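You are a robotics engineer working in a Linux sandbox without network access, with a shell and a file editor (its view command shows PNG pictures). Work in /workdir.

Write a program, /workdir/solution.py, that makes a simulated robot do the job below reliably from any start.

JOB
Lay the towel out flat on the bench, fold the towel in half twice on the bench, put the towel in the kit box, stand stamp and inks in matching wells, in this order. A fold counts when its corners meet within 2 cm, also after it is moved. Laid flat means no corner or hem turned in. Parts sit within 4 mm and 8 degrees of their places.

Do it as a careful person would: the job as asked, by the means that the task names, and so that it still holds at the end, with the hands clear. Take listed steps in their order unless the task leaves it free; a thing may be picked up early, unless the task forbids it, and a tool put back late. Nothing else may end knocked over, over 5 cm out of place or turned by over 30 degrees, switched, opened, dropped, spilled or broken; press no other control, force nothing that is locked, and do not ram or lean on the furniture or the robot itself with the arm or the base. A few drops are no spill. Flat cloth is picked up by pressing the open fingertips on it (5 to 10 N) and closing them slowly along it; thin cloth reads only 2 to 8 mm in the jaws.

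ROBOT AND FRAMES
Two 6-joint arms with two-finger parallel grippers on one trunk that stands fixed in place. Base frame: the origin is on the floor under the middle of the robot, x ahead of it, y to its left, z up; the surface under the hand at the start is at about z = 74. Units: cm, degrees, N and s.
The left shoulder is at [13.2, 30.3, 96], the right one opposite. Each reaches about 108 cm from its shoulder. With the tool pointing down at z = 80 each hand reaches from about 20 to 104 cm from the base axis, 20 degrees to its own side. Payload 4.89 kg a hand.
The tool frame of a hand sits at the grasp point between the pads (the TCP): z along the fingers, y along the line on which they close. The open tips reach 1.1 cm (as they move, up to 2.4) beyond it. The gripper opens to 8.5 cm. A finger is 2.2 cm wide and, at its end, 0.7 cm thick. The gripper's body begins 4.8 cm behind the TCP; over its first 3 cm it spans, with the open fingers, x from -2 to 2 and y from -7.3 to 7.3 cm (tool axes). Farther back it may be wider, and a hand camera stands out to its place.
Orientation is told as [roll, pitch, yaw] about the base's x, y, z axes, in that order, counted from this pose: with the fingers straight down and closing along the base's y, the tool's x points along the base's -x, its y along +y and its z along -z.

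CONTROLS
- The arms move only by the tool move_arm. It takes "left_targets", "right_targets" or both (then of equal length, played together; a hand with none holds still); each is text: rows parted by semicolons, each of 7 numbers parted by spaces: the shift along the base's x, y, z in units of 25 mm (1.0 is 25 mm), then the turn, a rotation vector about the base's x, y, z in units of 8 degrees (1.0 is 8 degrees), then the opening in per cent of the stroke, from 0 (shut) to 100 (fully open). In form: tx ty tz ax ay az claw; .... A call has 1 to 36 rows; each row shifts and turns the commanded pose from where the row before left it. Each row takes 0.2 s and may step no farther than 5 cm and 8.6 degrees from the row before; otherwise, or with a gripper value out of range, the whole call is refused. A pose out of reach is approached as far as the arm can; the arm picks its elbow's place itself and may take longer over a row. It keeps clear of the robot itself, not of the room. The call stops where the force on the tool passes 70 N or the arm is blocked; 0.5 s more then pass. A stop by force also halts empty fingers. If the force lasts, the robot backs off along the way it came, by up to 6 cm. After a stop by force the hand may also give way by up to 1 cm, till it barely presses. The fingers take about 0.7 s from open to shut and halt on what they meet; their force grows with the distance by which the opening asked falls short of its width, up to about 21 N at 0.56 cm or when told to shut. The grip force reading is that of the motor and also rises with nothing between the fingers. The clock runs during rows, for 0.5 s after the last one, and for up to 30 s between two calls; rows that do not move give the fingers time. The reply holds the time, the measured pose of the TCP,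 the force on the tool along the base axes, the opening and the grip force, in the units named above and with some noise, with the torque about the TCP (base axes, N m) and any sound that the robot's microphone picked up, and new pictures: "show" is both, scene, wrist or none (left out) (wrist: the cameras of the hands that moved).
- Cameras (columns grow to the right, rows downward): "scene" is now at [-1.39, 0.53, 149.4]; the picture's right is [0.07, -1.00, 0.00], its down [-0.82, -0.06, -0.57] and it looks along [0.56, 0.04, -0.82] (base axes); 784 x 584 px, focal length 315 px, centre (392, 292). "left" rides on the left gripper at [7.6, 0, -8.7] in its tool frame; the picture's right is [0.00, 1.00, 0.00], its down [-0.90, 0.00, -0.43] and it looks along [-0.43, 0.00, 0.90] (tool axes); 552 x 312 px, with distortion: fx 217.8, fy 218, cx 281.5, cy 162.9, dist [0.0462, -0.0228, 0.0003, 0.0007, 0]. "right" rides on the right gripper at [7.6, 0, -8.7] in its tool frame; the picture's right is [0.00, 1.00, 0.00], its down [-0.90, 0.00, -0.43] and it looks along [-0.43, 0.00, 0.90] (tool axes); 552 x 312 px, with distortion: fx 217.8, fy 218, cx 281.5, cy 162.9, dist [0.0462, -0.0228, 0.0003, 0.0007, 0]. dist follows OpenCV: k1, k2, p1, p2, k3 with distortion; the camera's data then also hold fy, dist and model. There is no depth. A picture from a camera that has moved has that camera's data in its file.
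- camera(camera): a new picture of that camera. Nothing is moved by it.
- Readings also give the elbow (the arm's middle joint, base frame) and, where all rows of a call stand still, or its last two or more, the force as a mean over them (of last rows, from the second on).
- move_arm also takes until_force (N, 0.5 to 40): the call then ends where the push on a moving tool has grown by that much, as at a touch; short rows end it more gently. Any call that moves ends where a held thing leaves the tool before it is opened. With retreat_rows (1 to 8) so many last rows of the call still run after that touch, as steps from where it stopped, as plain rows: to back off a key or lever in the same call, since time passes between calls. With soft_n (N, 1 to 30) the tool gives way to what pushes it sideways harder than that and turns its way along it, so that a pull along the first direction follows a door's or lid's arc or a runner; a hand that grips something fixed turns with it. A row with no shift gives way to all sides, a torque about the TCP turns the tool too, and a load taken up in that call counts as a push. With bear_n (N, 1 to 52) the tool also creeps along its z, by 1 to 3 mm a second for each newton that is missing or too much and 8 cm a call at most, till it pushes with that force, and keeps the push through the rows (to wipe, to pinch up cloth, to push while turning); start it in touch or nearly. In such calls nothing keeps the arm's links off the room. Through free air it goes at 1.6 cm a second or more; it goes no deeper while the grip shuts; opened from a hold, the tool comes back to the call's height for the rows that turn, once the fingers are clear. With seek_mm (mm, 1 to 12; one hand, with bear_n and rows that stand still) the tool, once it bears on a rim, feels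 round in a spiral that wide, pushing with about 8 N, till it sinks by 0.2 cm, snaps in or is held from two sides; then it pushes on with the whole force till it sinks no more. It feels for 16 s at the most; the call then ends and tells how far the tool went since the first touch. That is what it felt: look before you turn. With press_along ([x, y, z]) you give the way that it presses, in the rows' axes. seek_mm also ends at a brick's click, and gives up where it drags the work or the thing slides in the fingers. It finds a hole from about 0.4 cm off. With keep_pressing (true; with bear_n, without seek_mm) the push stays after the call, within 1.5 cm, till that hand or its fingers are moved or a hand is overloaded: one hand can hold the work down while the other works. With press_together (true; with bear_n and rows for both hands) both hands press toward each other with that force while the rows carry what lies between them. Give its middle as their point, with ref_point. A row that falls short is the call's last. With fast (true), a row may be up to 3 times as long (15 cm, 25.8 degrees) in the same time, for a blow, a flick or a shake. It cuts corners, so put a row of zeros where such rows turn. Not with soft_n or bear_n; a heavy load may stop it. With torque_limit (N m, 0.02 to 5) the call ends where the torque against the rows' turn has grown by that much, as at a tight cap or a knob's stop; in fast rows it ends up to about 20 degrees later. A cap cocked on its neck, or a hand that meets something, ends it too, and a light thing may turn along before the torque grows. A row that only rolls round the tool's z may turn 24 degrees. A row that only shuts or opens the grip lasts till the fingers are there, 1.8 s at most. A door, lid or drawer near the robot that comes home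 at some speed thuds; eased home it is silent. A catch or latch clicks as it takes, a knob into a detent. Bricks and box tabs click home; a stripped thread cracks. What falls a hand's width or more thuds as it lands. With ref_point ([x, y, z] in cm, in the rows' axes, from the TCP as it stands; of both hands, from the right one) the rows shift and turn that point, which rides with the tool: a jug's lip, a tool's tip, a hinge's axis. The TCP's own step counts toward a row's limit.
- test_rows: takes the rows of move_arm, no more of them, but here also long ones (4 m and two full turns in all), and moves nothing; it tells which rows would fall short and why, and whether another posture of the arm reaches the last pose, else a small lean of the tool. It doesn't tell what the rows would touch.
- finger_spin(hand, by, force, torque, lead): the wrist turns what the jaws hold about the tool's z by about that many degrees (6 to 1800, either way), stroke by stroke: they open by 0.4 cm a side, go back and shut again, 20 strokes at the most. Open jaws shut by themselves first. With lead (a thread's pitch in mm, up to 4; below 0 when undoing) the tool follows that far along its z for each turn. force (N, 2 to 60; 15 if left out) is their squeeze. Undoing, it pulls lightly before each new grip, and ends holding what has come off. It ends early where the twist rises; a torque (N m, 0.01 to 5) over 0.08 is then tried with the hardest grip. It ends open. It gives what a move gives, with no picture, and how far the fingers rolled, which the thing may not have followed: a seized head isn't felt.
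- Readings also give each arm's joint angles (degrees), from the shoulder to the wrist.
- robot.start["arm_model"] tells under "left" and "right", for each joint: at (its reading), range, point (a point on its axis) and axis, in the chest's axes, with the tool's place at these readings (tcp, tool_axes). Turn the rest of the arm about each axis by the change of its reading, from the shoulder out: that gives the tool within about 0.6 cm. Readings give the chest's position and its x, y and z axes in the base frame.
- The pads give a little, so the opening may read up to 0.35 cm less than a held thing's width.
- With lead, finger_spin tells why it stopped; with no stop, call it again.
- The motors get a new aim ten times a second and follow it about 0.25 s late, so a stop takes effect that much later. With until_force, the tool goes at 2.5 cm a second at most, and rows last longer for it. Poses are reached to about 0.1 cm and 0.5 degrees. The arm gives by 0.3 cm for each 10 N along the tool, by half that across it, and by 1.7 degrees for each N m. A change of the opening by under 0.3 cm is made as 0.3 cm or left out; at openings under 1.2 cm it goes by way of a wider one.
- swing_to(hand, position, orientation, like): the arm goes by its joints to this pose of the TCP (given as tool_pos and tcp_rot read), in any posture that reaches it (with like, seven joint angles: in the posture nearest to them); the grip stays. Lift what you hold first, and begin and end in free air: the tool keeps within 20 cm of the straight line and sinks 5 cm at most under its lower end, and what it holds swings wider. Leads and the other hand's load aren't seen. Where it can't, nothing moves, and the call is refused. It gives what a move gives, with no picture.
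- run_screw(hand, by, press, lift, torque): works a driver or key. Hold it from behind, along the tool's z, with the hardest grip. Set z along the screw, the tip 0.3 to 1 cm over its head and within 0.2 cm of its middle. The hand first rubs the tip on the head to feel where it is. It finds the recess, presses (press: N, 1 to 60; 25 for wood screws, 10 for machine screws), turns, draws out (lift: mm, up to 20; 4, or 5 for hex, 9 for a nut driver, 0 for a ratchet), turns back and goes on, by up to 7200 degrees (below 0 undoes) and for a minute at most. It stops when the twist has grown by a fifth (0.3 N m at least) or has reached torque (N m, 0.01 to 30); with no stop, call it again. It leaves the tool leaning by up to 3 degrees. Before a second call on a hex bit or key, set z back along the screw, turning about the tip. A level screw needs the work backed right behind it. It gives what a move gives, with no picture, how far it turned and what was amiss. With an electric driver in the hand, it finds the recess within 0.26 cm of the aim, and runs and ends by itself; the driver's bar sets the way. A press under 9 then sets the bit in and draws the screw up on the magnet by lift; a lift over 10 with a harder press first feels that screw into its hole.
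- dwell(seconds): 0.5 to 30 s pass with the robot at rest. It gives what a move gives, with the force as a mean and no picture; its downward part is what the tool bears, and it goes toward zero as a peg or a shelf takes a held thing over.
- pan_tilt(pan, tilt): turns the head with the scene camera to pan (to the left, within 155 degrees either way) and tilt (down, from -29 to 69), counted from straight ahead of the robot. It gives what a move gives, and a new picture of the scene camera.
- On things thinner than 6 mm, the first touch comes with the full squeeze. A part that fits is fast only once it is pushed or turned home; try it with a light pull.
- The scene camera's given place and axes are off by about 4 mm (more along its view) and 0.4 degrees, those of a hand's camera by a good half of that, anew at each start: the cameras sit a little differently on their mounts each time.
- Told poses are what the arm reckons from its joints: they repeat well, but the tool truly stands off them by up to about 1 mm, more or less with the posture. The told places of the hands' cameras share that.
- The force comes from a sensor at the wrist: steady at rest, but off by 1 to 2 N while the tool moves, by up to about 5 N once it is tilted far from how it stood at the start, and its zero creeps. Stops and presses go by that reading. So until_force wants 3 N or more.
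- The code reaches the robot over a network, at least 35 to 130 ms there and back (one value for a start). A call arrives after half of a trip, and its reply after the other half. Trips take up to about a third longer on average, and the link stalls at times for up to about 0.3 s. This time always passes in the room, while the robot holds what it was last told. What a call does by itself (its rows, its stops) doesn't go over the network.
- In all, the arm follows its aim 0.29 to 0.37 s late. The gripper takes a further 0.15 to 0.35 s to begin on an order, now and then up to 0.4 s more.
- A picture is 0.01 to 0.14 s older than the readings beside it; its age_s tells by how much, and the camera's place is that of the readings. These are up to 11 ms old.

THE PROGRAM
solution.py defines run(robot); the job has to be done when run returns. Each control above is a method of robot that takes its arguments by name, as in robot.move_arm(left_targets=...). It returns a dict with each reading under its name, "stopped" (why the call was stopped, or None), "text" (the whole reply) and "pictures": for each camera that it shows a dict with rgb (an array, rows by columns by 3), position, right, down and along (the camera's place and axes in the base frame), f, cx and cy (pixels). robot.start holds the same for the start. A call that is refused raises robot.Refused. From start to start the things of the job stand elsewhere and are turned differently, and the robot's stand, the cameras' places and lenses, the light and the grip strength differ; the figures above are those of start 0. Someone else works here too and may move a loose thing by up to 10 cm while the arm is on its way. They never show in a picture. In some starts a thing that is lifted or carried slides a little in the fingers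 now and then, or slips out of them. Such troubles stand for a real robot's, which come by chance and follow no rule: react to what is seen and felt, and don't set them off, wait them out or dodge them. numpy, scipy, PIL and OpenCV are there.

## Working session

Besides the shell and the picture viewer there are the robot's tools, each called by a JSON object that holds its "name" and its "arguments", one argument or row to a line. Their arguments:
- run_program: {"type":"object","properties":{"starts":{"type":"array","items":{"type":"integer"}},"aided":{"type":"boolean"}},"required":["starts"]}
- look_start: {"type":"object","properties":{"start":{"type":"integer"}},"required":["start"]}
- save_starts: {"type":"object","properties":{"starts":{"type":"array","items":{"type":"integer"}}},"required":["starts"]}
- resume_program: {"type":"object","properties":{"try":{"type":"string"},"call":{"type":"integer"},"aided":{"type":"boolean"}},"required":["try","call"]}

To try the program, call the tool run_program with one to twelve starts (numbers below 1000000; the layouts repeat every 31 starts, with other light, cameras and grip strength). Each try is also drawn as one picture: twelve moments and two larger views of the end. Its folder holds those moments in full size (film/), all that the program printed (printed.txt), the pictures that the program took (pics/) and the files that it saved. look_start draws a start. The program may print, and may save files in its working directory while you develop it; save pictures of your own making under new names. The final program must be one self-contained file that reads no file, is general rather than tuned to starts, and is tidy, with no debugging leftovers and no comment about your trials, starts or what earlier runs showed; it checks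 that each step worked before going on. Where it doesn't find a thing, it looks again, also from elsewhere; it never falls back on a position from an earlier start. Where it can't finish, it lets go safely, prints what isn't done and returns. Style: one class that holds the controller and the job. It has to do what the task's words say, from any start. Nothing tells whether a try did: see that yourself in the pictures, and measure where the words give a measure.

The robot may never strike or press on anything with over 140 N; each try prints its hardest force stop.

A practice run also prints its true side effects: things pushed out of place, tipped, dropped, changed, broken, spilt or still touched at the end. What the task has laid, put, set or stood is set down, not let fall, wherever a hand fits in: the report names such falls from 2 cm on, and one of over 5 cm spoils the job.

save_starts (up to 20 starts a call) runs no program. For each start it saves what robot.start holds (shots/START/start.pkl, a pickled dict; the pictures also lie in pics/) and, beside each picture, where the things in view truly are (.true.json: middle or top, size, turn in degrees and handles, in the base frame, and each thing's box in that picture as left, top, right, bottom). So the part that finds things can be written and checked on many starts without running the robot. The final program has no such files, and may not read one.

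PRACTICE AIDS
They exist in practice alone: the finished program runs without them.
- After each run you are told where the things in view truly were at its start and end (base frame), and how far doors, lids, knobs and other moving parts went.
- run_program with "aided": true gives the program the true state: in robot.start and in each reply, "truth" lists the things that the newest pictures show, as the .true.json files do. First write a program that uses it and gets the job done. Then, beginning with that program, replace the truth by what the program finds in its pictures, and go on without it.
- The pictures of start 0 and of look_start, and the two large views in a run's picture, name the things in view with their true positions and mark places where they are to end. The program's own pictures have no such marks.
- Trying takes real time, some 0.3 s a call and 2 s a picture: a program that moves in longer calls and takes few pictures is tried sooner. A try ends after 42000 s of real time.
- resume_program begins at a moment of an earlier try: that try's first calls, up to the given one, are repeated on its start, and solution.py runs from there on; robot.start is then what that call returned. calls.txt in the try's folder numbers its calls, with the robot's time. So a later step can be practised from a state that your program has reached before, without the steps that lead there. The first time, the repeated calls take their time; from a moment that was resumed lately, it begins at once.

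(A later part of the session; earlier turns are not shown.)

{"name": "run_program", "arguments": {
  "starts": [94,120,156,182,108,201,187,125,151,97,223,215],
  "aided": true
}}

```text
start 94: the program ran to its end; ended at 493 s after 236 calls; force stops 0; side effects: none; picture: runs/145_start94/film.png
truly, at the start (base frame, cm): towel middle [75.6, 25.4, 76.8], its own corners [[71.7, 38.5, 74.1], [82.8, 27.7, 74.1], [62.9, 14.8, 74.1], [74.1, 34.4, 78.4]], 15% lying open; bench top [82.3, -29.5, 74.0], turned -90.0 degrees; kit box top [58.8, -21.2, 74.5], turned -90.0 degrees; dot stamp middle [59.9, -47.3, 77.6], turned -177.0 degrees; red ink pot middle [66.5, -47.0, 76.9], turned -87.0 degrees; yellow ink pot middle [53.4, -47.7, 76.9], turned -87.0 degrees; green ink pot middle [46.8, -48.0, 76.9], turned -87.0 degrees; blue ink pot middle [73.1, -46.6, 76.9], turned -87.0 degrees; ink tray middle [59.9, -47.3, 74.5], turned -87.0 degrees; kit box middle [58.8, -24.5, 75.8], turned -90.0 degrees
truly, at the end (base frame, cm): towel middle [51.5, 7.1, 74.6], its own corners [[43.7, -4.5, 74.1], [45.1, 2.1, 74.5], [49.4, 4.4, 74.4], [43.6, -3.8, 75.7]], 26% lying open; bench top [82.3, -29.5, 74.0], turned -90.0 degrees; kit box top [58.8, -21.2, 74.5], turned -90.0 degrees; dot stamp middle [59.9, -47.3, 77.6], turned -177.0 degrees; red ink pot middle [66.5, -47.0, 76.9], turned -87.0 degrees; yellow ink pot middle [53.4, -47.7, 76.9], turned -87.0 degrees; green ink pot middle [46.8, -48.0, 76.9], turned -87.0 degrees; blue ink pot middle [73.1, -46.6, 76.9], turned -87.0 degrees; kit box middle [58.8, -24.5, 75.8], turned -90.0 degrees; ink tray middle [59.9, -47.3, 74.5], turned -87.0 degrees

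start 120: the program ran to its end; ended at 387 s after 179 calls; force stops 0; side effects: towel is still touched; picture: runs/145_start120/film.png
truly, at the start (base frame, cm): towel middle [68.1, 37.6, 76.2], its own corners [[67.6, 50.8, 74.1], [73.5, 36.9, 74.1], [51.5, 34.9, 74.1], [74.1, 46.7, 74.1]], 20% lying open; bench top [82.3, -19.5, 74.0], turned -90.0 degrees; kit box top [58.8, -11.2, 74.5], turned -90.0 degrees; dot stamp middle [61.0, -39.8, 77.6], turned -78.0 degrees; red ink pot middle [67.8, -39.8, 76.9], turned 178.0 degrees; yellow ink pot middle [53.5, -39.3, 76.9], turned -89.0 degrees; green ink pot middle [46.9, -39.4, 76.9], turned -89.0 degrees; blue ink pot middle [73.7, -39.8, 76.9], turned 107.0 degrees; ink tray middle [60.1, -39.0, 74.5], turned -89.0 degrees; kit box middle [58.8, -14.5, 75.8], turned -90.0 degrees
truly, at the end (base frame, cm): towel middle [51.4, 14.2, 74.8], its own corners [[50.7, 3.4, 74.9], [42.9, 3.4, 74.5], [43.7, 3.2, 74.1], [48.3, 7.2, 74.3]], 25% lying open; bench top [82.3, -19.5, 74.0], turned -90.0 degrees; kit box top [58.8, -11.2, 74.5], turned -90.0 degrees; kit box middle [58.8, -14.5, 75.8], turned -90.0 degrees

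start 156: the program ran to its end; ended at 422 s after 198 calls; force stops 0; side effects: none; picture: runs/145_start156/film.png
truly, at the start (base frame, cm): towel middle [75.6, 25.4, 76.8], its own corners [[71.7, 38.5, 74.1], [82.8, 27.7, 74.1], [62.9, 14.8, 74.1], [74.1, 34.4, 78.4]], 15% lying open; bench top [82.3, -29.5, 74.0], turned -90.0 degrees; kit box top [58.8, -21.2, 74.5], turned -90.0 degrees; dot stamp middle [59.9, -47.3, 77.6], turned -177.0 degrees; red ink pot middle [66.5, -47.0, 76.9], turned -87.0 degrees; yellow ink pot middle [53.4, -47.7, 76.9], turned -87.0 degrees; green ink pot middle [46.8, -48.0, 76.9], turned -87.0 degrees; blue ink pot middle [73.1, -46.6, 76.9], turned -87.0 degrees; kit box middle [58.8, -24.5, 75.8], turned -90.0 degrees; ink tray middle [59.9, -47.3, 74.5], turned -87.0 degrees
truly, at the end (base frame, cm): towel middle [63.6, -18.8, 75.7], its own corners [[45.4, -14.2, 74.6], [73.7, -4.4, 74.2], [72.4, -3.7, 74.1], [47.0, -13.9, 74.6]], 36% lying open; bench top [82.3, -29.5, 74.0], turned -90.0 degrees; kit box top [58.8, -21.2, 74.5], turned -90.0 degrees; dot stamp middle [59.9, -47.3, 77.6], turned -177.0 degrees; red ink pot middle [66.5, -47.0, 76.9], turned -87.0 degrees; yellow ink pot middle [53.4, -47.7, 76.9], turned -87.0 degrees; green ink pot middle [46.8, -48.0, 76.9], turned -87.0 degrees; blue ink pot middle [73.1, -46.6, 76.9], turned -87.0 degrees; kit box middle [58.8, -24.5, 75.8], turned -90.0 degrees; ink tray middle [59.9, -47.3, 74.5], turned -87.0 degrees

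start 182: the program ran to its end; ended at 415 s after 197 calls; force stops 0; side effects: none; picture: runs/145_start182/film.png
truly, at the start (base frame, cm): towel middle [68.1, 37.6, 76.2], its own corners [[67.6, 50.8, 74.1], [73.5, 36.9, 74.1], [51.5, 34.9, 74.1], [74.1, 46.7, 74.1]], 20% lying open; bench top [82.3, -19.5, 74.0], turned -90.0 degrees; kit box top [58.8, -11.2, 74.5], turned -90.0 degrees; dot stamp middle [61.0, -39.8, 77.6], turned -78.0 degrees; red ink pot middle [67.8, -39.9, 76.9], turned 178.0 degrees; yellow ink pot middle [53.5, -39.3, 76.9], turned -89.0 degrees; green ink pot middle [46.9, -39.4, 76.9], turned -89.0 degrees; blue ink pot middle [73.7, -39.8, 76.9], turned 107.0 degrees; kit box middle [58.8, -14.5, 75.8], turned -90.0 degrees; ink tray middle [60.1, -39.1, 74.5], turned -89.0 degrees
truly, at the end (base frame, cm): towel middle [63.0, -8.3, 75.6], its own corners [[47.2, -4.0, 74.6], [67.3, 6.8, 74.2], [66.8, 6.9, 74.1], [47.9, -4.2, 76.4]], 36% lying open; bench top [82.3, -19.5, 74.0], turned -90.0 degrees; kit box top [58.8, -11.2, 74.5], turned -90.0 degrees; dot stamp middle [61.0, -39.8, 77.6], turned -78.0 degrees; red ink pot middle [67.8, -39.9, 76.9], turned 178.0 degrees; yellow ink pot middle [53.5, -39.3, 76.9], turned -89.0 degrees; green ink pot middle [46.9, -39.4, 76.9], turned -89.0 degrees; blue ink pot middle [73.7, -39.8, 76.9], turned 107.0 degrees; ink tray middle [60.1, -39.1, 74.5], turned -89.0 degrees; kit box middle [58.8, -14.5, 75.8], turned -90.0 degrees

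start 108: the program ran to its end; ended at 341 s after 155 calls; force stops 0; side effects: none; picture: runs/145_start108/film.png
truly, at the start (base frame, cm): towel middle [83.3, 38.6, 76.4], its own corners [[79.1, 51.1, 74.1], [89.6, 38.6, 74.1], [69.8, 28.1, 74.1], [82.5, 49.4, 75.8]], 16% lying open; bench top [97.3, -24.5, 74.0], turned -90.0 degrees; kit box top [73.8, -16.2, 74.5], turned -90.0 degrees; dot stamp middle [74.3, -44.2, 77.6], turned -176.0 degrees; red ink pot middle [80.9, -43.7, 76.9], turned -86.0 degrees; yellow ink pot middle [67.7, -44.6, 76.9], turned -86.0 degrees; green ink pot middle [61.1, -45.1, 76.9], turned -86.0 degrees; blue ink pot middle [87.5, -43.2, 76.9], turned -86.0 degrees; ink tray middle [74.3, -44.2, 74.5], turned -86.0 degrees; kit box middle [73.8, -19.5, 75.8], turned -90.0 degrees
truly, at the end (base frame, cm): towel middle [82.4, 21.2, 74.1], its own corners [[64.6, -1.5, 74.3], [65.8, 45.3, 74.3], [100.0, 44.4, 74.1], [98.0, -2.2, 74.1]], 99% lying open; bench top [97.3, -24.5, 74.0], turned -90.0 degrees; kit box top [73.8, -16.2, 74.5], turned -90.0 degrees; kit box middle [73.8, -19.5, 75.8], turned -90.0 degrees

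start 201: the program ran to its end; ended at 366 s after 152 calls; force stops 0; side effects: none; picture: runs/145_start201/film.png
truly, at the start (base frame, cm): towel middle [83.3, 38.6, 76.4], its own corners [[79.1, 51.1, 74.1], [89.6, 38.6, 74.1], [69.8, 28.1, 74.1], [82.5, 49.4, 75.8]], 16% lying open; bench top [97.3, -24.5, 74.0], turned -90.0 degrees; kit box top [73.8, -16.2, 74.5], turned -90.0 degrees; dot stamp middle [74.3, -44.2, 77.6], turned -176.0 degrees; red ink pot middle [80.9, -43.7, 76.9], turned -86.0 degrees; yellow ink pot middle [67.7, -44.6, 76.9], turned -86.0 degrees; green ink pot middle [61.1, -45.1, 76.9], turned -86.0 degrees; blue ink pot middle [87.5, -43.2, 76.9], turned -86.0 degrees; ink tray middle [74.3, -44.2, 74.5], turned -86.0 degrees; kit box middle [73.8, -19.5, 75.8], turned -90.0 degrees
truly, at the end (base frame, cm): towel middle [80.8, 22.5, 74.1], its own corners [[65.9, 47.8, 74.7], [61.6, 1.0, 74.2], [95.8, -2.7, 74.1], [100.2, 44.4, 74.1]], 100% lying open; bench top [97.3, -24.5, 74.0], turned -90.0 degrees; kit box top [73.8, -16.2, 74.5], turned -90.0 degrees; kit box middle [73.8, -19.5, 75.8], turned -90.0 degrees

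start 187: the program ran to its end; ended at 253 s after 126 calls; force stops 0; side effects: none; picture: runs/145_start187/film.png
truly, at the start (base frame, cm): towel middle [75.6, 25.4, 76.8], its own corners [[71.7, 38.5, 74.1], [82.8, 27.7, 74.1], [62.9, 14.8, 74.1], [74.1, 34.4, 78.4]], 15% lying open; bench top [82.3, -29.5, 74.0], turned -90.0 degrees; kit box top [58.8, -21.2, 74.5], turned -90.0 degrees; dot stamp middle [59.9, -47.3, 77.6], turned -177.0 degrees; red ink pot middle [66.5, -47.0, 76.9], turned -87.0 degrees; yellow ink pot middle [53.4, -47.7, 76.9], turned -87.0 degrees; green ink pot middle [46.8, -48.0, 76.9], turned -87.0 degrees; blue ink pot middle [73.1, -46.6, 76.9], turned -87.0 degrees; kit box middle [58.8, -24.5, 75.8], turned -90.0 degrees; ink tray middle [59.9, -47.3, 74.5], turned -87.0 degrees
truly, at the end (base frame, cm): towel middle [51.4, 6.0, 74.6], its own corners [[48.0, 4.6, 74.3], [43.3, -4.7, 74.1], [42.9, -4.8, 74.1], [49.8, 4.0, 74.3]], 24% lying open; bench top [82.3, -29.5, 74.0], turned -90.0 degrees; kit box top [58.8, -21.2, 74.5], turned -90.0 degrees; dot stamp middle [59.9, -47.3, 77.6], turned -177.0 degrees; red ink pot middle [66.5, -47.0, 76.9], turned -87.0 degrees; yellow ink pot middle [53.4, -47.7, 76.9], turned -87.0 degrees; green ink pot middle [46.8, -48.0, 76.9], turned -87.0 degrees; blue ink pot middle [73.1, -46.6, 76.9], turned -87.0 degrees; kit box middle [58.8, -24.5, 75.8], turned -90.0 degrees; ink tray middle [59.9, -47.3, 74.5], turned -87.0 degrees

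start 125: the program ran to its end; ended at 348 s after 152 calls; force stops 0; side effects: none; picture: runs/145_start125/film.png
truly, at the start (base frame, cm): towel middle [75.6, 25.4, 76.8], its own corners [[71.7, 38.5, 74.1], [82.8, 27.7, 74.1], [62.9, 14.8, 74.1], [74.1, 34.4, 78.4]], 15% lying open; bench top [82.3, -29.5, 74.0], turned -90.0 degrees; kit box top [58.8, -21.2, 74.5], turned -90.0 degrees; dot stamp middle [59.9, -47.3, 77.6], turned -177.0 degrees; red ink pot middle [66.5, -47.0, 76.9], turned -87.0 degrees; yellow ink pot middle [53.4, -47.7, 76.9], turned -87.0 degrees; green ink pot middle [46.8, -48.0, 76.9], turned -87.0 degrees; blue ink pot middle [73.1, -46.6, 76.9], turned -87.0 degrees; ink tray middle [59.9, -47.3, 74.5], turned -87.0 degrees; kit box middle [58.8, -24.5, 75.8], turned -90.0 degrees
truly, at the end (base frame, cm): towel middle [59.3, -21.6, 74.9], its own corners [[48.6, -12.8, 75.9], [47.9, -13.9, 74.6], [47.3, -14.0, 74.7], [48.3, -12.9, 75.1]], 26% lying open; bench top [82.3, -29.5, 74.0], turned -90.0 degrees; kit box top [58.8, -21.2, 74.5], turned -90.0 degrees; dot stamp middle [59.9, -47.3, 77.6], turned -177.0 degrees; red ink pot middle [66.5, -47.0, 76.9], turned -87.0 degrees; yellow ink pot middle [53.4, -47.7, 76.9], turned -87.0 degrees; green ink pot middle [46.8, -48.0, 76.9], turned -87.0 degrees; blue ink pot middle [73.1, -46.6, 76.9], turned -87.0 degrees; kit box middle [58.8, -24.5, 75.8], turned -90.0 degrees; ink tray middle [59.9, -47.3, 74.5], turned -87.0 degrees

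start 151: the program ran to its end; ended at 429 s after 202 calls; force stops 0; side effects: none; picture: runs/145_start151/film.png
truly, at the start (base frame, cm): towel middle [68.1, 37.6, 76.2], its own corners [[67.6, 50.8, 74.1], [73.5, 36.9, 74.1], [51.5, 34.9, 74.1], [74.1, 46.7, 74.1]], 20% lying open; bench top [82.3, -19.5, 74.0], turned -90.0 degrees; kit box top [58.8, -11.2, 74.5], turned -90.0 degrees; dot stamp middle [61.0, -39.8, 77.6], turned -78.0 degrees; red ink pot middle [67.8, -39.9, 76.9], turned 178.0 degrees; yellow ink pot middle [53.5, -39.3, 76.9], turned -89.0 degrees; green ink pot middle [46.9, -39.4, 76.9], turned -89.0 degrees; blue ink pot middle [73.7, -39.8, 76.9], turned 107.0 degrees; kit box middle [58.8, -14.5, 75.8], turned -90.0 degrees; ink tray middle [60.1, -39.1, 74.5], turned -89.0 degrees
truly, at the end (base frame, cm): towel middle [58.3, -12.0, 75.2], its own corners [[47.0, -4.0, 74.6], [48.9, -2.7, 75.7], [47.5, -3.3, 74.6], [44.9, -8.3, 76.5]], 26% lying open; bench top [82.3, -19.5, 74.0], turned -90.0 degrees; kit box top [58.8, -11.2, 74.5], turned -90.0 degrees; dot stamp middle [61.0, -39.8, 77.6], turned -78.0 degrees; red ink pot middle [67.8, -39.9, 76.9], turned 178.0 degrees; yellow ink pot middle [53.5, -39.3, 76.9], turned -89.0 degrees; green ink pot middle [46.9, -39.4, 76.9], turned -89.0 degrees; blue ink pot middle [73.7, -39.8, 76.9], turned 107.0 degrees; kit box middle [58.8, -14.5, 75.8], turned -90.0 degrees; ink tray middle [60.1, -39.1, 74.5], turned -89.0 degrees

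start 97: the program ran to its end; ended at 382 s after 170 calls; force stops 0; side effects: none; picture: runs/145_start97/film.png
truly, at the start (base frame, cm): towel middle [75.1, 41.6, 76.3], its own corners [[68.3, 52.6, 74.1], [80.9, 44.3, 74.1], [69.0, 32.4, 74.1], [69.4, 52.3, 74.3]], 17% lying open; bench top [87.3, -14.5, 74.0], turned -90.0 degrees; kit box top [63.8, -6.2, 74.5], turned -90.0 degrees; dot stamp middle [68.7, -31.5, 77.6], turned -172.0 degrees; red ink pot middle [75.2, -30.6, 76.9], turned -82.0 degrees; yellow ink pot middle [62.2, -32.5, 76.9], turned -82.0 degrees; green ink pot middle [55.6, -33.4, 76.9], turned -82.0 degrees; blue ink pot middle [81.8, -29.7, 76.9], turned -82.0 degrees; ink tray middle [68.7, -31.5, 74.5], turned -82.0 degrees; kit box middle [63.8, -9.5, 75.8], turned -90.0 degrees
truly, at the end (base frame, cm): towel middle [65.2, 41.5, 74.1], its own corners [[49.1, 17.6, 74.4], [47.1, 64.0, 74.9], [81.4, 65.8, 74.1], [83.3, 18.3, 74.1]], 100% lying open; kit box top [63.8, -6.2, 74.5], turned -90.0 degrees; red ink pot middle [75.2, -30.6, 76.9], turned -82.0 degrees; kit box middle [63.8, -9.5, 75.8], turned -90.0 degrees

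start 223: the program ran to its end; ended at 433 s after 190 calls; force stops 0; side effects: none; picture: runs/145_start223/film.png
truly, at the start (base frame, cm): towel middle [79.7, 32.9, 76.8], its own corners [[80.4, 46.1, 74.1], [85.2, 31.4, 74.1], [64.9, 29.6, 74.1], [82.0, 40.7, 78.9]], 17% lying open; bench top [87.3, -24.5, 74.0], turned -90.0 degrees; kit box top [63.8, -16.2, 74.5], turned -90.0 degrees; dot stamp middle [67.1, -43.4, 77.6], turned -81.0 degrees; red ink pot middle [74.3, -41.4, 76.9], turned -80.0 degrees; yellow ink pot middle [61.3, -43.8, 76.9], turned -80.0 degrees; green ink pot middle [54.8, -45.0, 76.9], turned -80.0 degrees; blue ink pot middle [80.8, -40.2, 76.9], turned -80.0 degrees; ink tray middle [67.8, -42.6, 74.5], turned -80.0 degrees; kit box middle [63.8, -19.5, 75.8], turned -90.0 degrees
truly, at the end (base frame, cm): towel middle [64.3, -16.6, 75.2], its own corners [[53.4, -8.0, 74.6], [52.9, -9.2, 74.8], [51.8, -10.0, 74.6], [52.2, -9.6, 75.3]], 25% lying open; bench top [87.3, -24.5, 74.0], turned -90.0 degrees; kit box top [63.8, -16.2, 74.5], turned -90.0 degrees; dot stamp middle [67.1, -43.4, 77.6], turned -81.0 degrees; red ink pot middle [74.3, -41.4, 76.9], turned -80.0 degrees; yellow ink pot middle [61.3, -43.8, 76.9], turned -80.0 degrees; green ink pot middle [54.8, -45.0, 76.9], turned -80.0 degrees; blue ink pot middle [80.8, -40.2, 76.9], turned -80.0 degrees; kit box middle [63.8, -19.5, 75.8], turned -90.0 degrees; ink tray middle [67.8, -42.6, 74.5], turned -80.0 degrees

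start 215: the program ran to its end; ended at 472 s after 214 calls; force stops 0; side effects: none; picture: runs/145_start215/film.png
truly, at the start (base frame, cm): towel middle [75.5, 8.5, 76.5], its own corners [[66.1, 18.9, 74.1], [80.6, 13.0, 74.1], [66.6, -3.4, 74.1], [73.0, 19.3, 76.6]], 18% lying open; bench top [87.3, -54.5, 74.0], turned -90.0 degrees; kit box top [63.8, -46.2, 74.5], turned -90.0 degrees; dot stamp middle [68.6, -71.1, 77.6], turned -175.0 degrees; red ink pot middle [76.4, -71.1, 76.9], turned -84.0 degrees; yellow ink pot middle [62.0, -71.6, 76.9], turned -85.0 degrees; green ink pot middle [55.4, -72.2, 76.9], turned -85.0 degrees; blue ink pot middle [81.7, -70.1, 76.9], turned -85.0 degrees; kit box middle [63.8, -49.5, 75.8], turned -90.0 degrees; ink tray middle [68.6, -71.1, 74.5], turned -85.0 degrees
truly, at the end (base frame, cm): towel middle [63.7, -47.6, 75.6], its own corners [[54.1, -38.2, 74.9], [54.0, -37.5, 75.1], [52.3, -38.7, 74.6], [50.1, -49.4, 75.3]], 24% lying open; bench top [87.3, -54.5, 74.0], turned -90.0 degrees; kit box top [63.8, -46.2, 74.5], turned -90.0 degrees; dot stamp middle [68.6, -71.1, 77.6], turned -175.0 degrees; red ink pot middle [76.4, -71.1, 76.9], turned -84.0 degrees; yellow ink pot middle [62.0, -71.6, 76.9], turned -85.0 degrees; green ink pot middle [55.4, -72.2, 76.9], turned -85.0 degrees; blue ink pot middle [81.7, -70.1, 76.9], turned -85.0 degrees; kit box middle [63.8, -49.5, 75.8], turned -90.0 degrees; ink tray middle [68.6, -71.1, 74.5], turned -85.0 degrees
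```

```bash
cd /workdir; bash dev/k.sh 145 "VAR|K |SWEPT|ERR|FLAT" | grep -v "K f1"
```

```text
== 108
VAR 4
ERR late
== 120
VAR 1
FLAT 112 237
K start 143 BO [44.0, 3.3, 0.0] rel [[-0.8,0.2,0.4],[-0.4,47.3,1.0],[-0.2,47.3,0.0]] | 47.3/47.3 top 1.1 0.51 w 8.48 8.53
SWEPT 150 0.24
K w0 152 BO [44.2, 3.8, 0.0] rel [[-0.8,0.2,0.4],[-1.5,28.0,5.0],[-1.9,30.3,3.8]] | 30.4/30.6 top 16.8 0.37 w 0.24 8.53
K w1 154 BO [44.2, 3.8, 0.0] rel [[-0.8,0.2,0.4],[1.3,18.5,5.5],[-1.0,19.8,4.3]] | 19.8/20.3 top 18.2 0.33 w 0.24 8.53
K w2 156 BO [44.2, 3.8, 0.0] rel [[-0.8,0.2,0.4],[5.0,8.9,3.8],[1.9,10.1,2.3]] | 10.5/11.0 top 16.6 0.29 w 0.24 8.53
K w3 158 BO [44.2, 3.8, 0.0] rel [[-0.8,0.2,0.4],[7.0,0.2,0.6],[4.6,4.1,0.2]] | 7.8/7.8 top 3.5 0.25 w 0.24 8.53
K f2.see 165 BO [44.2, 3.8, 0.0] rel [[-0.8,0.2,0.4],[6.9,0.2,0.7],[4.6,4.1,0.2]] | 7.7/7.7 top 2.5 0.26 w 8.53 8.53
SWEPT 178 0.8 0.0
K bx.pin 178 len 3.1 3.8 -3.8 -1.5 out 0.3 0.1 -0.1 -3.9 at 11.5 19.8 z 0.0 0.3 0.7 0.2 | 7.7/7.7 | top 2.5 w 0.0 0.8
ERR 179 stopped in row 5 (left hand): the held thing left the tool; the commanded pose is now the measured o
== 125
VAR 7
FLAT 76 152
K start 106 BO [43.5, -0.4, 0.2] rel [[0.0,0.3,0.9],[0.5,46.2,0.9],[-0.2,47.3,0.0]] | 47.3/47.3 top 1.2 0.52 w 8.51 8.51
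K up 113 BO [47.8, 6.7, 0.2] rel [[0.0,0.2,0.9],[1.3,31.3,0.9],[0.9,32.6,0.0]] | 32.6/32.6 top 15.8 0.31 w 8.51 0.39
K hang 115 BO [52.7, 22.9, 4.4] rel [[-0.8,-1.9,0.4],[1.5,2.8,1.3],[1.9,1.8,-0.1]] | 5.2/5.3 top 32.4 0.07 w 8.51 0.39
K over 117 BO [37.3, 10.1, 3.4] rel [[-1.8,0.9,0.4],[2.2,-1.3,1.3],[1.6,-1.7,-0.1]] | 4.6/4.7 top 31.5 0.07 w 8.51 0.36
K half 119 BO [37.9, 10.8, -8.9] rel [[-1.4,0.5,0.4],[1.7,-2.1,1.0],[0.9,-2.3,-0.2]] | 4.0/4.1 top 11.9 0.18 w 8.51 0.36
K f2.see 130 BO [46.0, 9.9, 0.3] rel [[0.1,0.5,0.8],[0.4,-1.9,-0.3],[0.2,-2.1,-0.2]] | 2.6/2.8 top 2.1 0.27 w 8.51 4.48
SWEPT 139 0.73
K bx.hang 141 BO [55.4, 12.3, 7.1] rel [[-1.7,0.7,0.5],[2.2,-0.5,0.1],[1.3,-1.1,-0.4]] | 4.1/4.1 top 34.9 0.07 w 8.51 0.36
K over 143 BO [41.3, -6.8, 5.9] rel [[-1.1,1.5,0.5],[1.1,-1.8,0.1],[0.4,-1.7,-0.3]] | 4.0/4.0 top 33.9 0.07 w 8.51 0.36
K half 145 BO [42.9, -9.3, 0.1] rel [[-0.2,1.5,0.5],[1.2,-1.7,0.0],[1.0,-1.6,-0.1]] | 3.5/3.5 top 27.4 0.08 w 8.51 0.36
K bx.see 152 BO [48.3, -12.9, 1.0] rel [[0.3,0.1,0.8],[-0.4,-1.0,-0.5],[-1.0,-1.1,-0.4]] | 1.8/2.1 top 2.8 0.26 w 8.51 4.03
== 151
VAR 8
FLAT 128 247
K start 158 BO [43.0, 4.4, 0.0] rel [[0.4,0.2,1.0],[0.3,47.0,0.2],[0.1,47.5,0.0]] | 47.5/47.5 top 1.1 0.51 w 8.51 8.51
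K up 165 BO [48.4, 11.0, 0.0] rel [[0.3,0.3,1.0],[-0.7,32.7,0.2],[-0.8,33.3,0.0]] | 33.3/33.3 top 15.4 0.31 w 0.38 8.51
K hang 167 BO [52.8, 25.7, 4.3] rel [[-0.3,-2.1,0.6],[-2.1,1.3,0.4],[4.1,1.6,-0.7]] | 6.2/6.3 top 31.9 0.11 w 0.38 8.51
K over 169 BO [34.3, 19.2, 3.4] rel [[-2.2,0.9,0.6],[2.1,2.5,0.2],[2.3,-3.9,-0.8]] | 6.6/6.7 top 30.8 0.11 w 0.38 8.51
K half 171 BO [37.3, 20.2, -9.1] rel [[-2.1,1.8,1.3],[1.4,2.5,0.4],[0.1,-6.5,0.0]] | 9.1/9.1 top 11.3 0.17 w 0.38 8.51
K f2.see 181 BO [45.5, 19.0, 0.0] rel [[0.6,1.7,1.2],[0.7,2.2,0.0],[0.8,-6.6,0.2]] | 8.8/8.8 top 3.3 0.26 w 8.48 8.51
SWEPT 189 0.35
K bx.hang 191 BO [53.5, 19.8, 6.9] rel [[-1.8,1.2,0.8],[1.2,-0.7,-0.9],[1.9,-4.9,-1.0]] | 7.1/7.4 top 34.8 0.09 w 0.32 2.94
K over 193 BO [38.2, 3.3, 5.8] rel [[-0.8,2.1,0.8],[0.7,-1.2,-0.9],[-1.2,-5.1,-1.0]] | 7.2/7.4 top 33.7 0.1 w 0.32 2.94
K half 195 BO [43.0, 0.0, 0.0] rel [[-0.9,1.9,0.8],[-0.7,-0.7,0.0],[-2.2,-5.6,0.0]] | 7.6/7.7 top 27.2 0.1 w 0.32 2.94
K bx.see 202 BO [47.5, -3.3, 0.5] rel [[1.4,0.6,1.1],[-0.5,-0.7,0.0],[-2.6,-5.0,1.9]] | 6.9/6.9 top 3.6 0.26 w 8.51 2.94
== 156
VAR 2
FLAT 123 255
K start 150 BO [43.6, -4.6, 0.0] rel [[-0.7,0.3,1.3],[0.0,47.0,1.6],[0.8,46.2,0.9]] | 47.0/47.0 top 1.7 0.51 w 8.47 8.53
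SWEPT 157 0.23
K w0 159 BO [43.6, -4.6, 0.0] rel [[-0.7,0.3,1.2],[-5.3,36.0,2.6],[5.6,43.7,2.5]] | 44.1/44.1 top 16.3 0.39 w 0.23 8.53
K w1 161 BO [43.6, -4.6, 0.0] rel [[-0.7,0.3,1.3],[-7.7,22.3,1.5],[-5.5,23.5,0.4]] | 24.1/24.1 top 16.6 0.35 w 0.23 8.53
K w2 163 BO [43.6, -4.6, 0.0] rel [[-0.7,0.3,1.2],[-2.2,7.2,1.6],[-1.5,9.7,0.6]] | 9.8/9.8 top 16.6 0.3 w 0.23 8.53
K w3 165 BO [43.7, -4.6, 0.0] rel [[-0.9,0.1,0.0],[0.5,-1.8,0.2],[-0.8,0.5,0.2]] | 2.6/2.6 top 3.5 0.26 w 0.23 8.53
K f2.see 174 BO [43.7, -4.6, 0.0] rel [[-0.9,0.1,0.0],[0.5,-1.8,0.2],[-0.8,0.5,0.2]] | 2.6/2.6 top 2.1 0.26 w 8.53 8.53
SWEPT 187 0.32 0.2
K bx.pin 187 len -0.1 0.7 -0.7 0.5 out -0.8 -0.8 0.8 -1.2 at 14.6 20.8 z 0.0 0.0 0.2 0.3 | 2.4/2.4 | top 2.1 w 0.2 0.32
K bx.hang 189 len 3.1 1.9 -1.9 -2.1 out -2.3 -1.7 1.7 -0.1 at 17.3 19.6 | 24.8/25.1 | top 22.2 w 0.17 0.23
K bx.see 198 BO [72.4, -3.7, 0.0] rel [[1.3,-0.7,0.1],[-27.0,-10.5,0.5],[-25.4,-10.2,0.5]] | 29.9/30.0 top 5.4 0.36 w 8.53 8.53
== 182
VAR 3
FLAT 123 250
K start 150 BO [43.4, 5.3, 0.0] rel [[-0.6,0.2,0.5],[-0.3,47.2,0.1],[-0.2,47.2,0.0]] | 47.2/47.2 top 0.9 0.51 w 8.47 8.52
SWEPT 157 0.24
K w0 159 BO [43.4, 5.3, 0.0] rel [[-0.6,0.3,0.4],[-1.5,36.1,2.8],[0.8,36.6,1.7]] | 36.6/36.6 top 17.7 0.36 w 0.24 8.52
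K w1 161 BO [43.4, 5.3, 0.0] rel [[-0.6,0.3,0.4],[-5.0,23.1,4.5],[-4.6,24.6,4.1]] | 25.0/25.4 top 19.1 0.32 w 0.24 8.52
K w2 163 BO [43.4, 5.3, 0.0] rel [[-0.6,0.3,0.4],[0.1,9.0,2.2],[-0.7,10.9,1.9]] | 10.9/11.1 top 17.7 0.29 w 0.19 8.52
K w3 165 BO [43.4, 5.3, 0.0] rel [[-0.7,0.2,0.4],[1.6,-0.5,0.6],[0.7,0.8,2.2]] | 2.4/2.4 top 3.4 0.26 w 0.19 8.52
K f2.see 174 BO [43.4, 5.3, 0.0] rel [[-0.7,0.3,0.4],[1.6,-0.4,0.6],[0.7,0.8,2.2]] | 2.4/2.4 top 2.3 0.27 w 8.47 8.52
SWEPT 187 0.65 0.72
K bx.pin 187 len 0.5 1.2 -1.2 -0.1 out -0.1 -0.3 0.3 -1.0 at 14.1 20.9 z 0.0 0.3 0.5 2.1 | 2.5/2.5 | top 2.3 w 0.72 0.65
K bx.hang 189 len 2.8 2.4 -2.4 -2.7 out -3.2 -2.6 2.6 2.0 at 17.7 17.5 | 20.5/21.1 | top 22.1 w 0.19 0.24
K bx.see 197 BO [66.8, 6.9, 0.0] rel [[0.5,-0.1,0.1],[-19.6,-10.9,0.5],[-18.9,-11.1,2.3]] | 22.8/22.8 top 5.9 0.36 w 8.47 5.04
== 187
VAR 6
FLAT 71 129
K start 102 BO [43.1, -5.4, 0.0] rel [[-0.4,0.0,0.0],[0.0,46.3,0.2],[0.0,47.2,0.0]] | 47.2/47.2 top 1.2 0.51 w 8.51 8.51
SWEPT 109 0.25
K w0 111 BO [43.3, -4.7, 0.0] rel [[-0.5,0.0,0.0],[-1.0,29.8,3.8],[-2.1,31.1,2.6]] | 31.2/31.3 top 16.9 0.36 w 0.25 8.51
K w1 113 BO [43.3, -4.7, 0.0] rel [[-0.5,0.0,0.0],[3.8,20.5,6.0],[2.4,21.7,4.7]] | 21.9/22.4 top 20.4 0.3 w 0.25 8.51
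K w2 115 BO [43.3, -4.7, 0.0] rel [[-0.5,0.0,0.0],[5.3,10.5,1.9],[1.9,10.3,0.7]] | 12.0/12.1 top 16.7 0.27 w 0.25 8.51
K w3 117 BO [43.4, -4.8, 0.0] rel [[-0.5,0.0,0.0],[6.4,8.7,0.2],[4.7,9.4,0.2]] | 11.1/11.1 top 3.5 0.24 w 0.29 8.51
K f2.see 126 BO [43.3, -4.7, 0.0] rel [[-0.4,-0.1,0.0],[6.5,8.7,0.2],[4.7,9.3,0.2]] | 11.2/11.2 top 3.2 0.24 w 8.51 8.51
== 201
VAR 5
ERR late
== 215
VAR 11
FLAT 135 262
K start 165 BO [47.7, -27.1, 0.0] rel [[0.1,0.5,0.6],[-0.2,47.6,0.0],[-0.1,47.2,0.0]] | 47.6/47.6 top 1.1 0.51 w 8.51 8.51
K up 172 BO [56.4, -19.0, 0.0] rel [[0.1,0.6,0.6],[0.8,31.0,0.0],[0.9,30.6,0.0]] | 31.0/31.0 top 14.9 0.3 w 0.23 0.44
K hang 174 BO [66.3, -5.4, 3.8] rel [[-0.8,-0.7,0.6],[-0.3,2.0,1.0],[5.9,2.2,0.5]] | 7.3/7.3 top 31.5 0.1 w 0.23 0.44
K alone 178 BO [66.5, -5.0, 3.7] rel [[-0.9,-0.6,0.7],[-0.9,1.7,1.2],[6.2,1.2,0.7]] | 7.3/7.3 top 31.5 0.1 w 3.04 0.44
K over 180 BO [36.5, -19.3, 3.7] rel [[-1.2,0.3,0.8],[3.1,1.1,0.8],[6.1,-2.1,0.5]] | 7.7/7.7 top 30.8 0.11 w 3.04 0.39
K half 182 BO [42.4, -17.4, -9.5] rel [[-1.1,1.3,0.7],[-0.2,1.9,1.7],[2.1,-1.6,7.2]] | 4.3/7.8 top 11.3 0.18 w 3.04 0.39
K f2.see 193 BO [50.4, -16.1, 0.0] rel [[0.6,1.3,0.4],[1.7,0.7,0.2],[6.0,-2.6,0.0]] | 6.7/6.7 top 2.8 0.25 w 8.51 4.49
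SWEPT 202 0.48
K bx.hang 204 BO [57.9, -15.1, 7.0] rel [[-1.0,1.1,0.5],[1.1,0.7,1.0],[5.0,-5.6,0.7]] | 9.0/9.0 top 34.8 0.1 w 8.51 0.44
K over 206 BO [42.7, -31.5, 6.1] rel [[-0.1,1.5,0.5],[1.7,0.5,1.0],[0.5,-7.1,0.6]] | 8.6/8.6 top 33.9 0.1 w 8.51 0.44
K half 208 BO [47.6, -35.3, 0.0] rel [[-0.1,1.6,0.5],[0.5,1.6,1.2],[0.6,-8.4,0.2]] | 10.0/10.1 top 27.3 0.11 w 8.51 0.44
K bx.see 214 BO [52.3, -38.7, 0.5] rel [[1.7,1.2,0.5],[1.8,0.5,0.3],[-2.2,-10.7,0.7]] | 12.5/12.5 top 3.8 0.24 w 8.51 8.51
== 223
VAR 10
FLAT 112 230
K start 142 BO [48.3, 0.6, 0.0] rel [[0.0,-0.1,0.4],[0.0,46.9,0.2],[0.1,47.2,0.0]] | 47.3/47.3 top 0.8 0.52 w 8.52 8.52
K up 149 BO [57.6, 9.1, 0.0] rel [[-0.2,0.1,0.4],[1.3,30.5,0.2],[1.6,31.1,0.1]] | 31.1/31.1 top 16.1 0.3 w 0.36 0.24
K hang 151 BO [68.8, 24.2, 3.8] rel [[-1.8,0.3,0.3],[-0.5,1.3,0.2],[0.6,0.8,-0.1]] | 2.5/2.5 top 32.5 0.08 w 0.36 0.24
K alone 155 BO [68.7, 22.8, 3.9] rel [[-2.1,0.6,0.2],[-0.3,1.0,0.2],[0.9,0.5,-0.2]] | 3.0/3.0 top 32.5 0.08 w 0.36 3.04
K over 157 BO [38.2, 9.1, 4.1] rel [[-1.4,1.6,-0.2],[0.0,1.2,0.2],[0.9,0.4,-0.4]] | 2.6/2.6 top 31.6 0.08 w 0.36 3.04
K half 159 BO [42.0, 11.1, -8.4] rel [[-1.0,0.4,0.1],[0.8,-0.1,0.5],[0.5,-1.1,0.3]] | 2.1/2.1 top 12.3 0.18 w 0.36 3.04
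K f2.see 169 BO [51.3, 10.7, 0.3] rel [[-0.1,0.5,0.2],[0.9,-0.6,-0.3],[0.6,-1.3,-0.2]] | 1.9/2.0 top 2.4 0.25 w 8.52 3.04
SWEPT 177 0.56
K bx.hang 179 BO [59.8, 13.3, 6.3] rel [[-0.6,2.0,0.7],[0.8,0.6,-0.3],[0.9,-0.5,-0.3]] | 2.9/3.1 top 35.2 0.07 w 0.36 3.04
K over 181 BO [43.6, -3.2, 5.2] rel [[0.7,1.9,0.8],[1.1,0.0,-0.2],[0.4,-0.9,-0.3]] | 2.8/3.0 top 34.2 0.07 w 0.36 3.04
K half 183 BO [46.3, -5.9, 0.0] rel [[1.5,1.5,0.0],[1.6,0.1,0.0],[2.4,-1.4,0.0]] | 3.0/3.0 top 27.7 0.08 w 0.36 3.04
K bx.see 190 BO [52.2, -9.6, 1.2] rel [[1.2,1.6,-0.7],[0.7,0.4,-0.5],[-0.4,-0.4,-0.7]] | 2.6/2.6 top 3.3 0.25 w 8.48 3.04
== 94
VAR 0
FLAT 181 374
K start 212 BO [43.6, -4.7, 0.0] rel [[-0.1,0.8,1.6],[-0.7,47.1,0.5],[-0.2,47.0,0.0]] | 47.1/47.1 top 1.7 0.51 w 8.53 8.53
SWEPT 219 0.25
K w0 221 BO [43.7, -4.5, 0.0] rel [[-0.1,0.7,1.6],[-2.7,35.0,2.0],[-4.0,41.0,3.0]] | 41.2/41.3 top 14.8 0.4 w 0.25 8.53
K w1 223 BO [43.7, -4.5, 0.0] rel [[-0.1,0.7,1.6],[-1.0,21.6,1.6],[-4.8,25.8,0.1]] | 26.2/26.2 top 15.1 0.35 w 0.25 8.53
K w2 225 BO [43.7, -4.5, 0.0] rel [[-0.1,0.7,1.6],[5.0,11.2,1.7],[-0.7,13.7,0.2]] | 13.7/13.7 top 15.2 0.31 w 0.25 8.53
K w3 227 BO [43.7, -4.5, 0.0] rel [[-0.1,0.7,1.6],[5.7,8.9,0.2],[1.4,6.5,0.3]] | 10.6/10.6 top 3.2 0.26 w 0.25 8.53
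K f2.see 236 BO [43.7, -4.5, 0.0] rel [[-0.1,0.7,1.6],[5.7,8.9,0.3],[1.4,6.6,0.4]] | 10.6/10.6 top 3.0 0.26 w 8.47 8.53
== 97
VAR 9
ERR late
```

```bash
cd /workdir; cat dev/mont.py | head -20; cat dev/zoom.py | head -20; ls runs/145_start156/pics | tail -32 | grep png | tr '\n' ' '
```

```text
import sys,glob,cv2,numpy as np
# mont.py RUN pattern... -> tmp/a.png
fs=[]
for a in sys.argv[1:]:
    r,p=a.split(':')
    for q in p.split(','): fs+=sorted(glob.glob(f'/workdir/runs/{r}*/pics/{q}*.png'))
T=[]
for f in fs:
    im=cv2.imread(f)
    if 'scene' in f: im=cv2.resize(im[150:358,180:548],(552,312))
    cv2.putText(im,f.split('/')[3][:3]+' '+f.split('/')[-1][:-4],(3,14),0,.5,(0,0,255)); T.append(im)
n=3 if len(T)>4 else 2
while len(T)%n: T.append(0*T[0])
cv2.imwrite('/workdir/tmp/a.png',np.vstack([np.hstack(T[i:i+n]) for i in range(0,len(T),n)]))
import sys,glob,cv2,numpy as np
fs=[]
for a in sys.argv[1:]:
    r,p=a.split(':')
    for q in p.split(','): fs+=sorted(glob.glob(f'/workdir/runs/{r}*/pics/*{q}*.png'))
T=[]
for f in fs:
    im=cv2.imread(f)[130:250,180:390]; im=(255*(im/255)**.6).astype(np.uint8); im=cv2.resize(im,None,fx=2.5,fy=2.5,interpolation=cv2.INTER_CUBIC)
    cv2.putText(im,f.split('/')[3]+' '+f.split('/')[-1][:-4],(3,14),0,.5,(0,0,255)); T.append(im)
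n=3 if len(T)>6 else 2
while len(T)%n: T.append(0*T[0])
cv2.imwrite('/workdir/tmp/a.png',np.vstack([np.hstack(T[i:i+n]) for i in range(0,len(T),n)]))
196_scene.png 198_scene.png 199_left.png 202_left.png 204_left.png 206_left.png 207_scene.png 209_right.png 210_scene.png 216_right.png 217_left.png 219_right.png 220_left.png 228_left.png 232_right.png 233_scene.png 
```

```bash
cd /workdir; cat > dev/at.py <<'EOF'
import sys,glob,cv2,numpy as np,re,json
# at.py RUN_startN:call,call ... -> tmp/a.png  (pictures by my call numbers)
T=[]
for a in sys.argv[1:]:
    r,p=a.split(':'); d=f'/workdir/runs/{r.replace("_","_start")}'
    fs=sorted(glob.glob(d+'/pics/*.png')); fs=[f for f in fs if not f.split('/')[-1].startswith('000')]
    ns=[int(re.match(r'\D*(\d+)',l).group(1)) for l in open(d+'/calls.txt') if re.search(r'\b(camera|pan_tilt)\b',l)]
    for q in p.split(','):
        i=min(range(len(ns)),key=lambda i:abs(ns[i]-int(q))); f=fs[i+len(fs)-len(ns)]; im=cv2.imread(f)
        if 'scene' in f:
            c=json.load(open(f[:-4]+'.json')); t=[t for t in json.load(open(f[:-4]+'.true.json')) if t['name']=='towel'] if glob.glob(f[:-4]+'.true.json') else []
            P=np.array([54,15,79.])-c['position']; z=P@c['along']; x,y=int(c['cx']+c['f']*(P@c['right'])/z),int(c['cy']+c['f']*(P@c['down'])/z)
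            im=cv2.resize(im[y-62:y+62,x-110:x+110],(552,312),interpolation=cv2.INTER_CUBIC)
        im=(255*(im/255)**.7).astype(np.uint8); cv2.putText(im,f'{r} {ns[i]} '+f.split('_')[-1][:-4],(3,14),0,.5,(0,0,255)); T.append(im)
n=3 if len(T)>4 else 2
while len(T)%n: T.append(0*T[0])
cv2.imwrite('/workdir/tmp/a.png',np.vstack([np.hstack(T[i:i+n]) for i in range(0,len(T),n)]))
EOF
python3 dev/at.py 145_182:159,161,163,169,173,183 145_156:161,173,183 145_120:164 145_187:125 145_94:235
```

```text
(no output)
```

View /workdir/tmp/a.png

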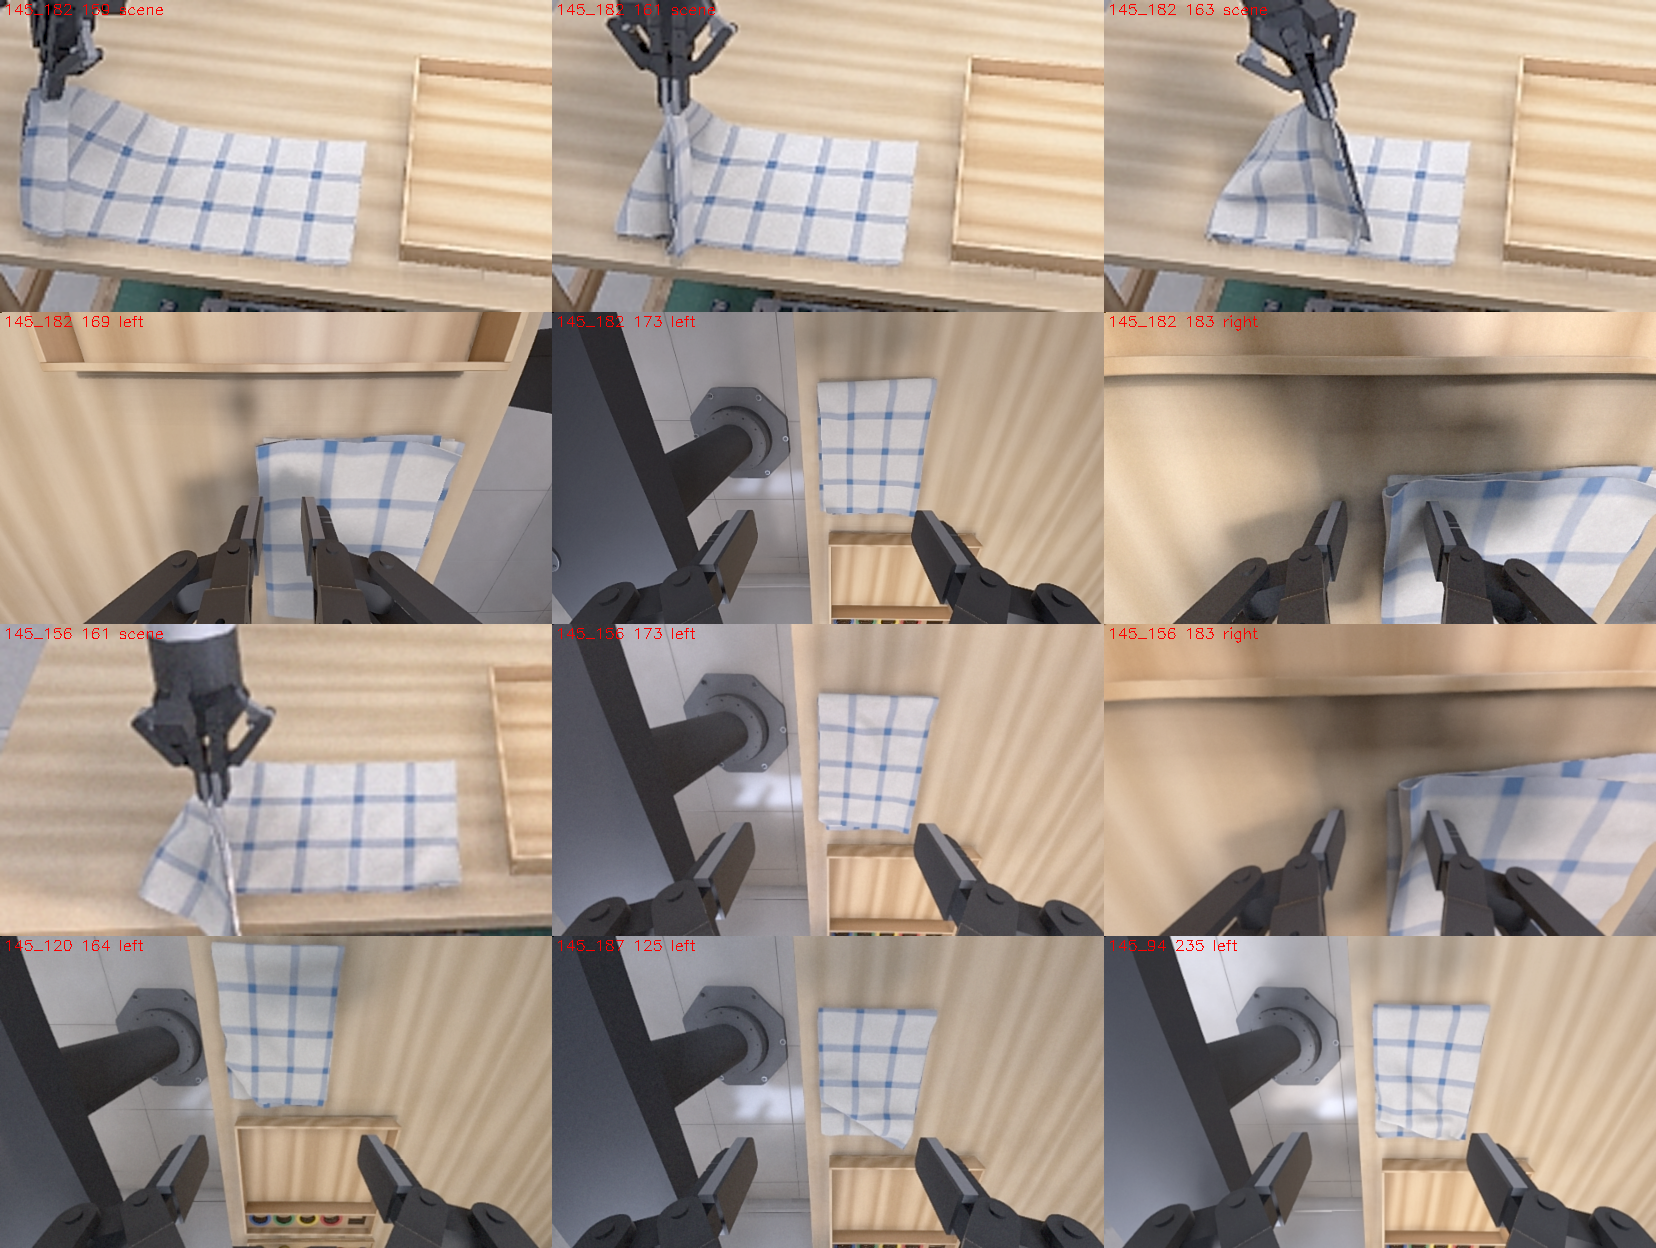

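```bash
cd /workdir; for s in 182 156 120; do ls runs/145_start$s/pics/*.png | tail -24 | xargs -n1 basename | tr '\n' ' '; echo; done; grep -a -E "^18[0-9] " runs/145_start182/log.txt | cut -c1-200; python3 - <<'EOF'
s=open('dev/at.py').read()
s=s.replace("        im=(255*","        elif Z: im=cv2.resize(im[120:250,170:400],(552,312),interpolation=cv2.INTER_CUBIC)\n        im=(255*").replace("T=[]\n","T=[]; Z='-z' in sys.argv\n").replace("for a in sys.argv[1:]:","for a in sys.argv[1+Z:]:")
open('dev/at.py','w').write(s)
EOF
python3 dev/at.py -z 145_182:155,157,183,186,184,187 145_156:155,157,183,186,184,187
```

```text
177_left.png 180_left.png 181_right.png 182_scene.png 187_left.png 189_left.png 192_scene.png 194_scene.png 196_scene.png 198_scene.png 199_left.png 202_left.png 204_left.png 206_left.png 207_scene.png 209_right.png 210_scene.png 216_right.png 217_left.png 219_right.png 220_left.png 228_left.png 230_left.png 231_scene.png 
177_left.png 180_left.png 181_right.png 182_scene.png 187_left.png 189_left.png 192_scene.png 194_scene.png 196_scene.png 198_scene.png 199_left.png 202_left.png 204_left.png 206_left.png 207_scene.png 209_right.png 210_scene.png 216_right.png 217_left.png 219_right.png 220_left.png 228_left.png 232_right.png 233_scene.png 
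140_scene.png 156_left.png 157_right.png 161_right.png 163_left.png 171_left.png 172_right.png 173_scene.png 178_left.png 180_left.png 183_scene.png 185_scene.png 187_scene.png 189_scene.png 190_left.png 193_left.png 195_left.png 196_scene.png 198_right.png 199_scene.png 205_right.png 206_left.png 208_right.png 209_left.png 
180 t379 r873 lift_and_lay/pick_up  l[60.1,26.8,77.4,-90.0,-4.1,-0.2] F[-0.5,0.0,0.2] w4.61 r[60.1,7.6,77.5,89.9,-4.0,0.2] F[0.3,-0.5,-0.7] w4.63 
181 t382 r878 lift_and_lay/pick_up/settle  r[60.2,7.6,74.0,89.9,-4.5,0.1] F[0.4,-0.3,1.1] w4.63 stopped in row 12 (right hand): the force on the tool changed by as much as was asked; the
182 t385 r892 lift_and_lay/pick_up/settle  l[60.2,26.8,74.2,-90.0,-4.2,-0.1] F[0.3,0.8,1.4] w4.61 stopped in row 11 (left hand): the force on the tool changed by as much as was asked; the 
183 t385 r894 lift_and_lay/pick_up right 
184 t385 r895 lift_and_lay/pick_up left 
185 t389 r922 lift_and_lay/pick_up/stroke  l[58.0,26.8,74.5,-89.9,-6.2,0.1] F[3.4,-0.9,9.1] w0.72 r[58.0,7.6,74.3,89.9,-6.5,0.2] F[3.4,1.2,9.0] w0.65 
186 t389 r924 lift_and_lay/pick_up right 
187 t389 r925 lift_and_lay/pick_up left 
188 t392 r939 lift_and_lay/fly  l[57.6,26.8,79.6,-90.4,-0.2,-0.1] F[0.5,0.4,0.7] w0.19 r[57.6,7.5,79.4,89.9,-0.4,0.1] F[0.3,0.8,-1.0] w0.24 
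189 t398 r967 lift_and_lay/fly/carry  l[68.4,3.4,94.5,-179.4,0.1,-0.1] F[-0.1,0.7,-0.5] w0.19 r[48.9,3.2,94.6,-0.0,-0.3,9.8] F[1.3,1.1,-1.3] w0.24 
```

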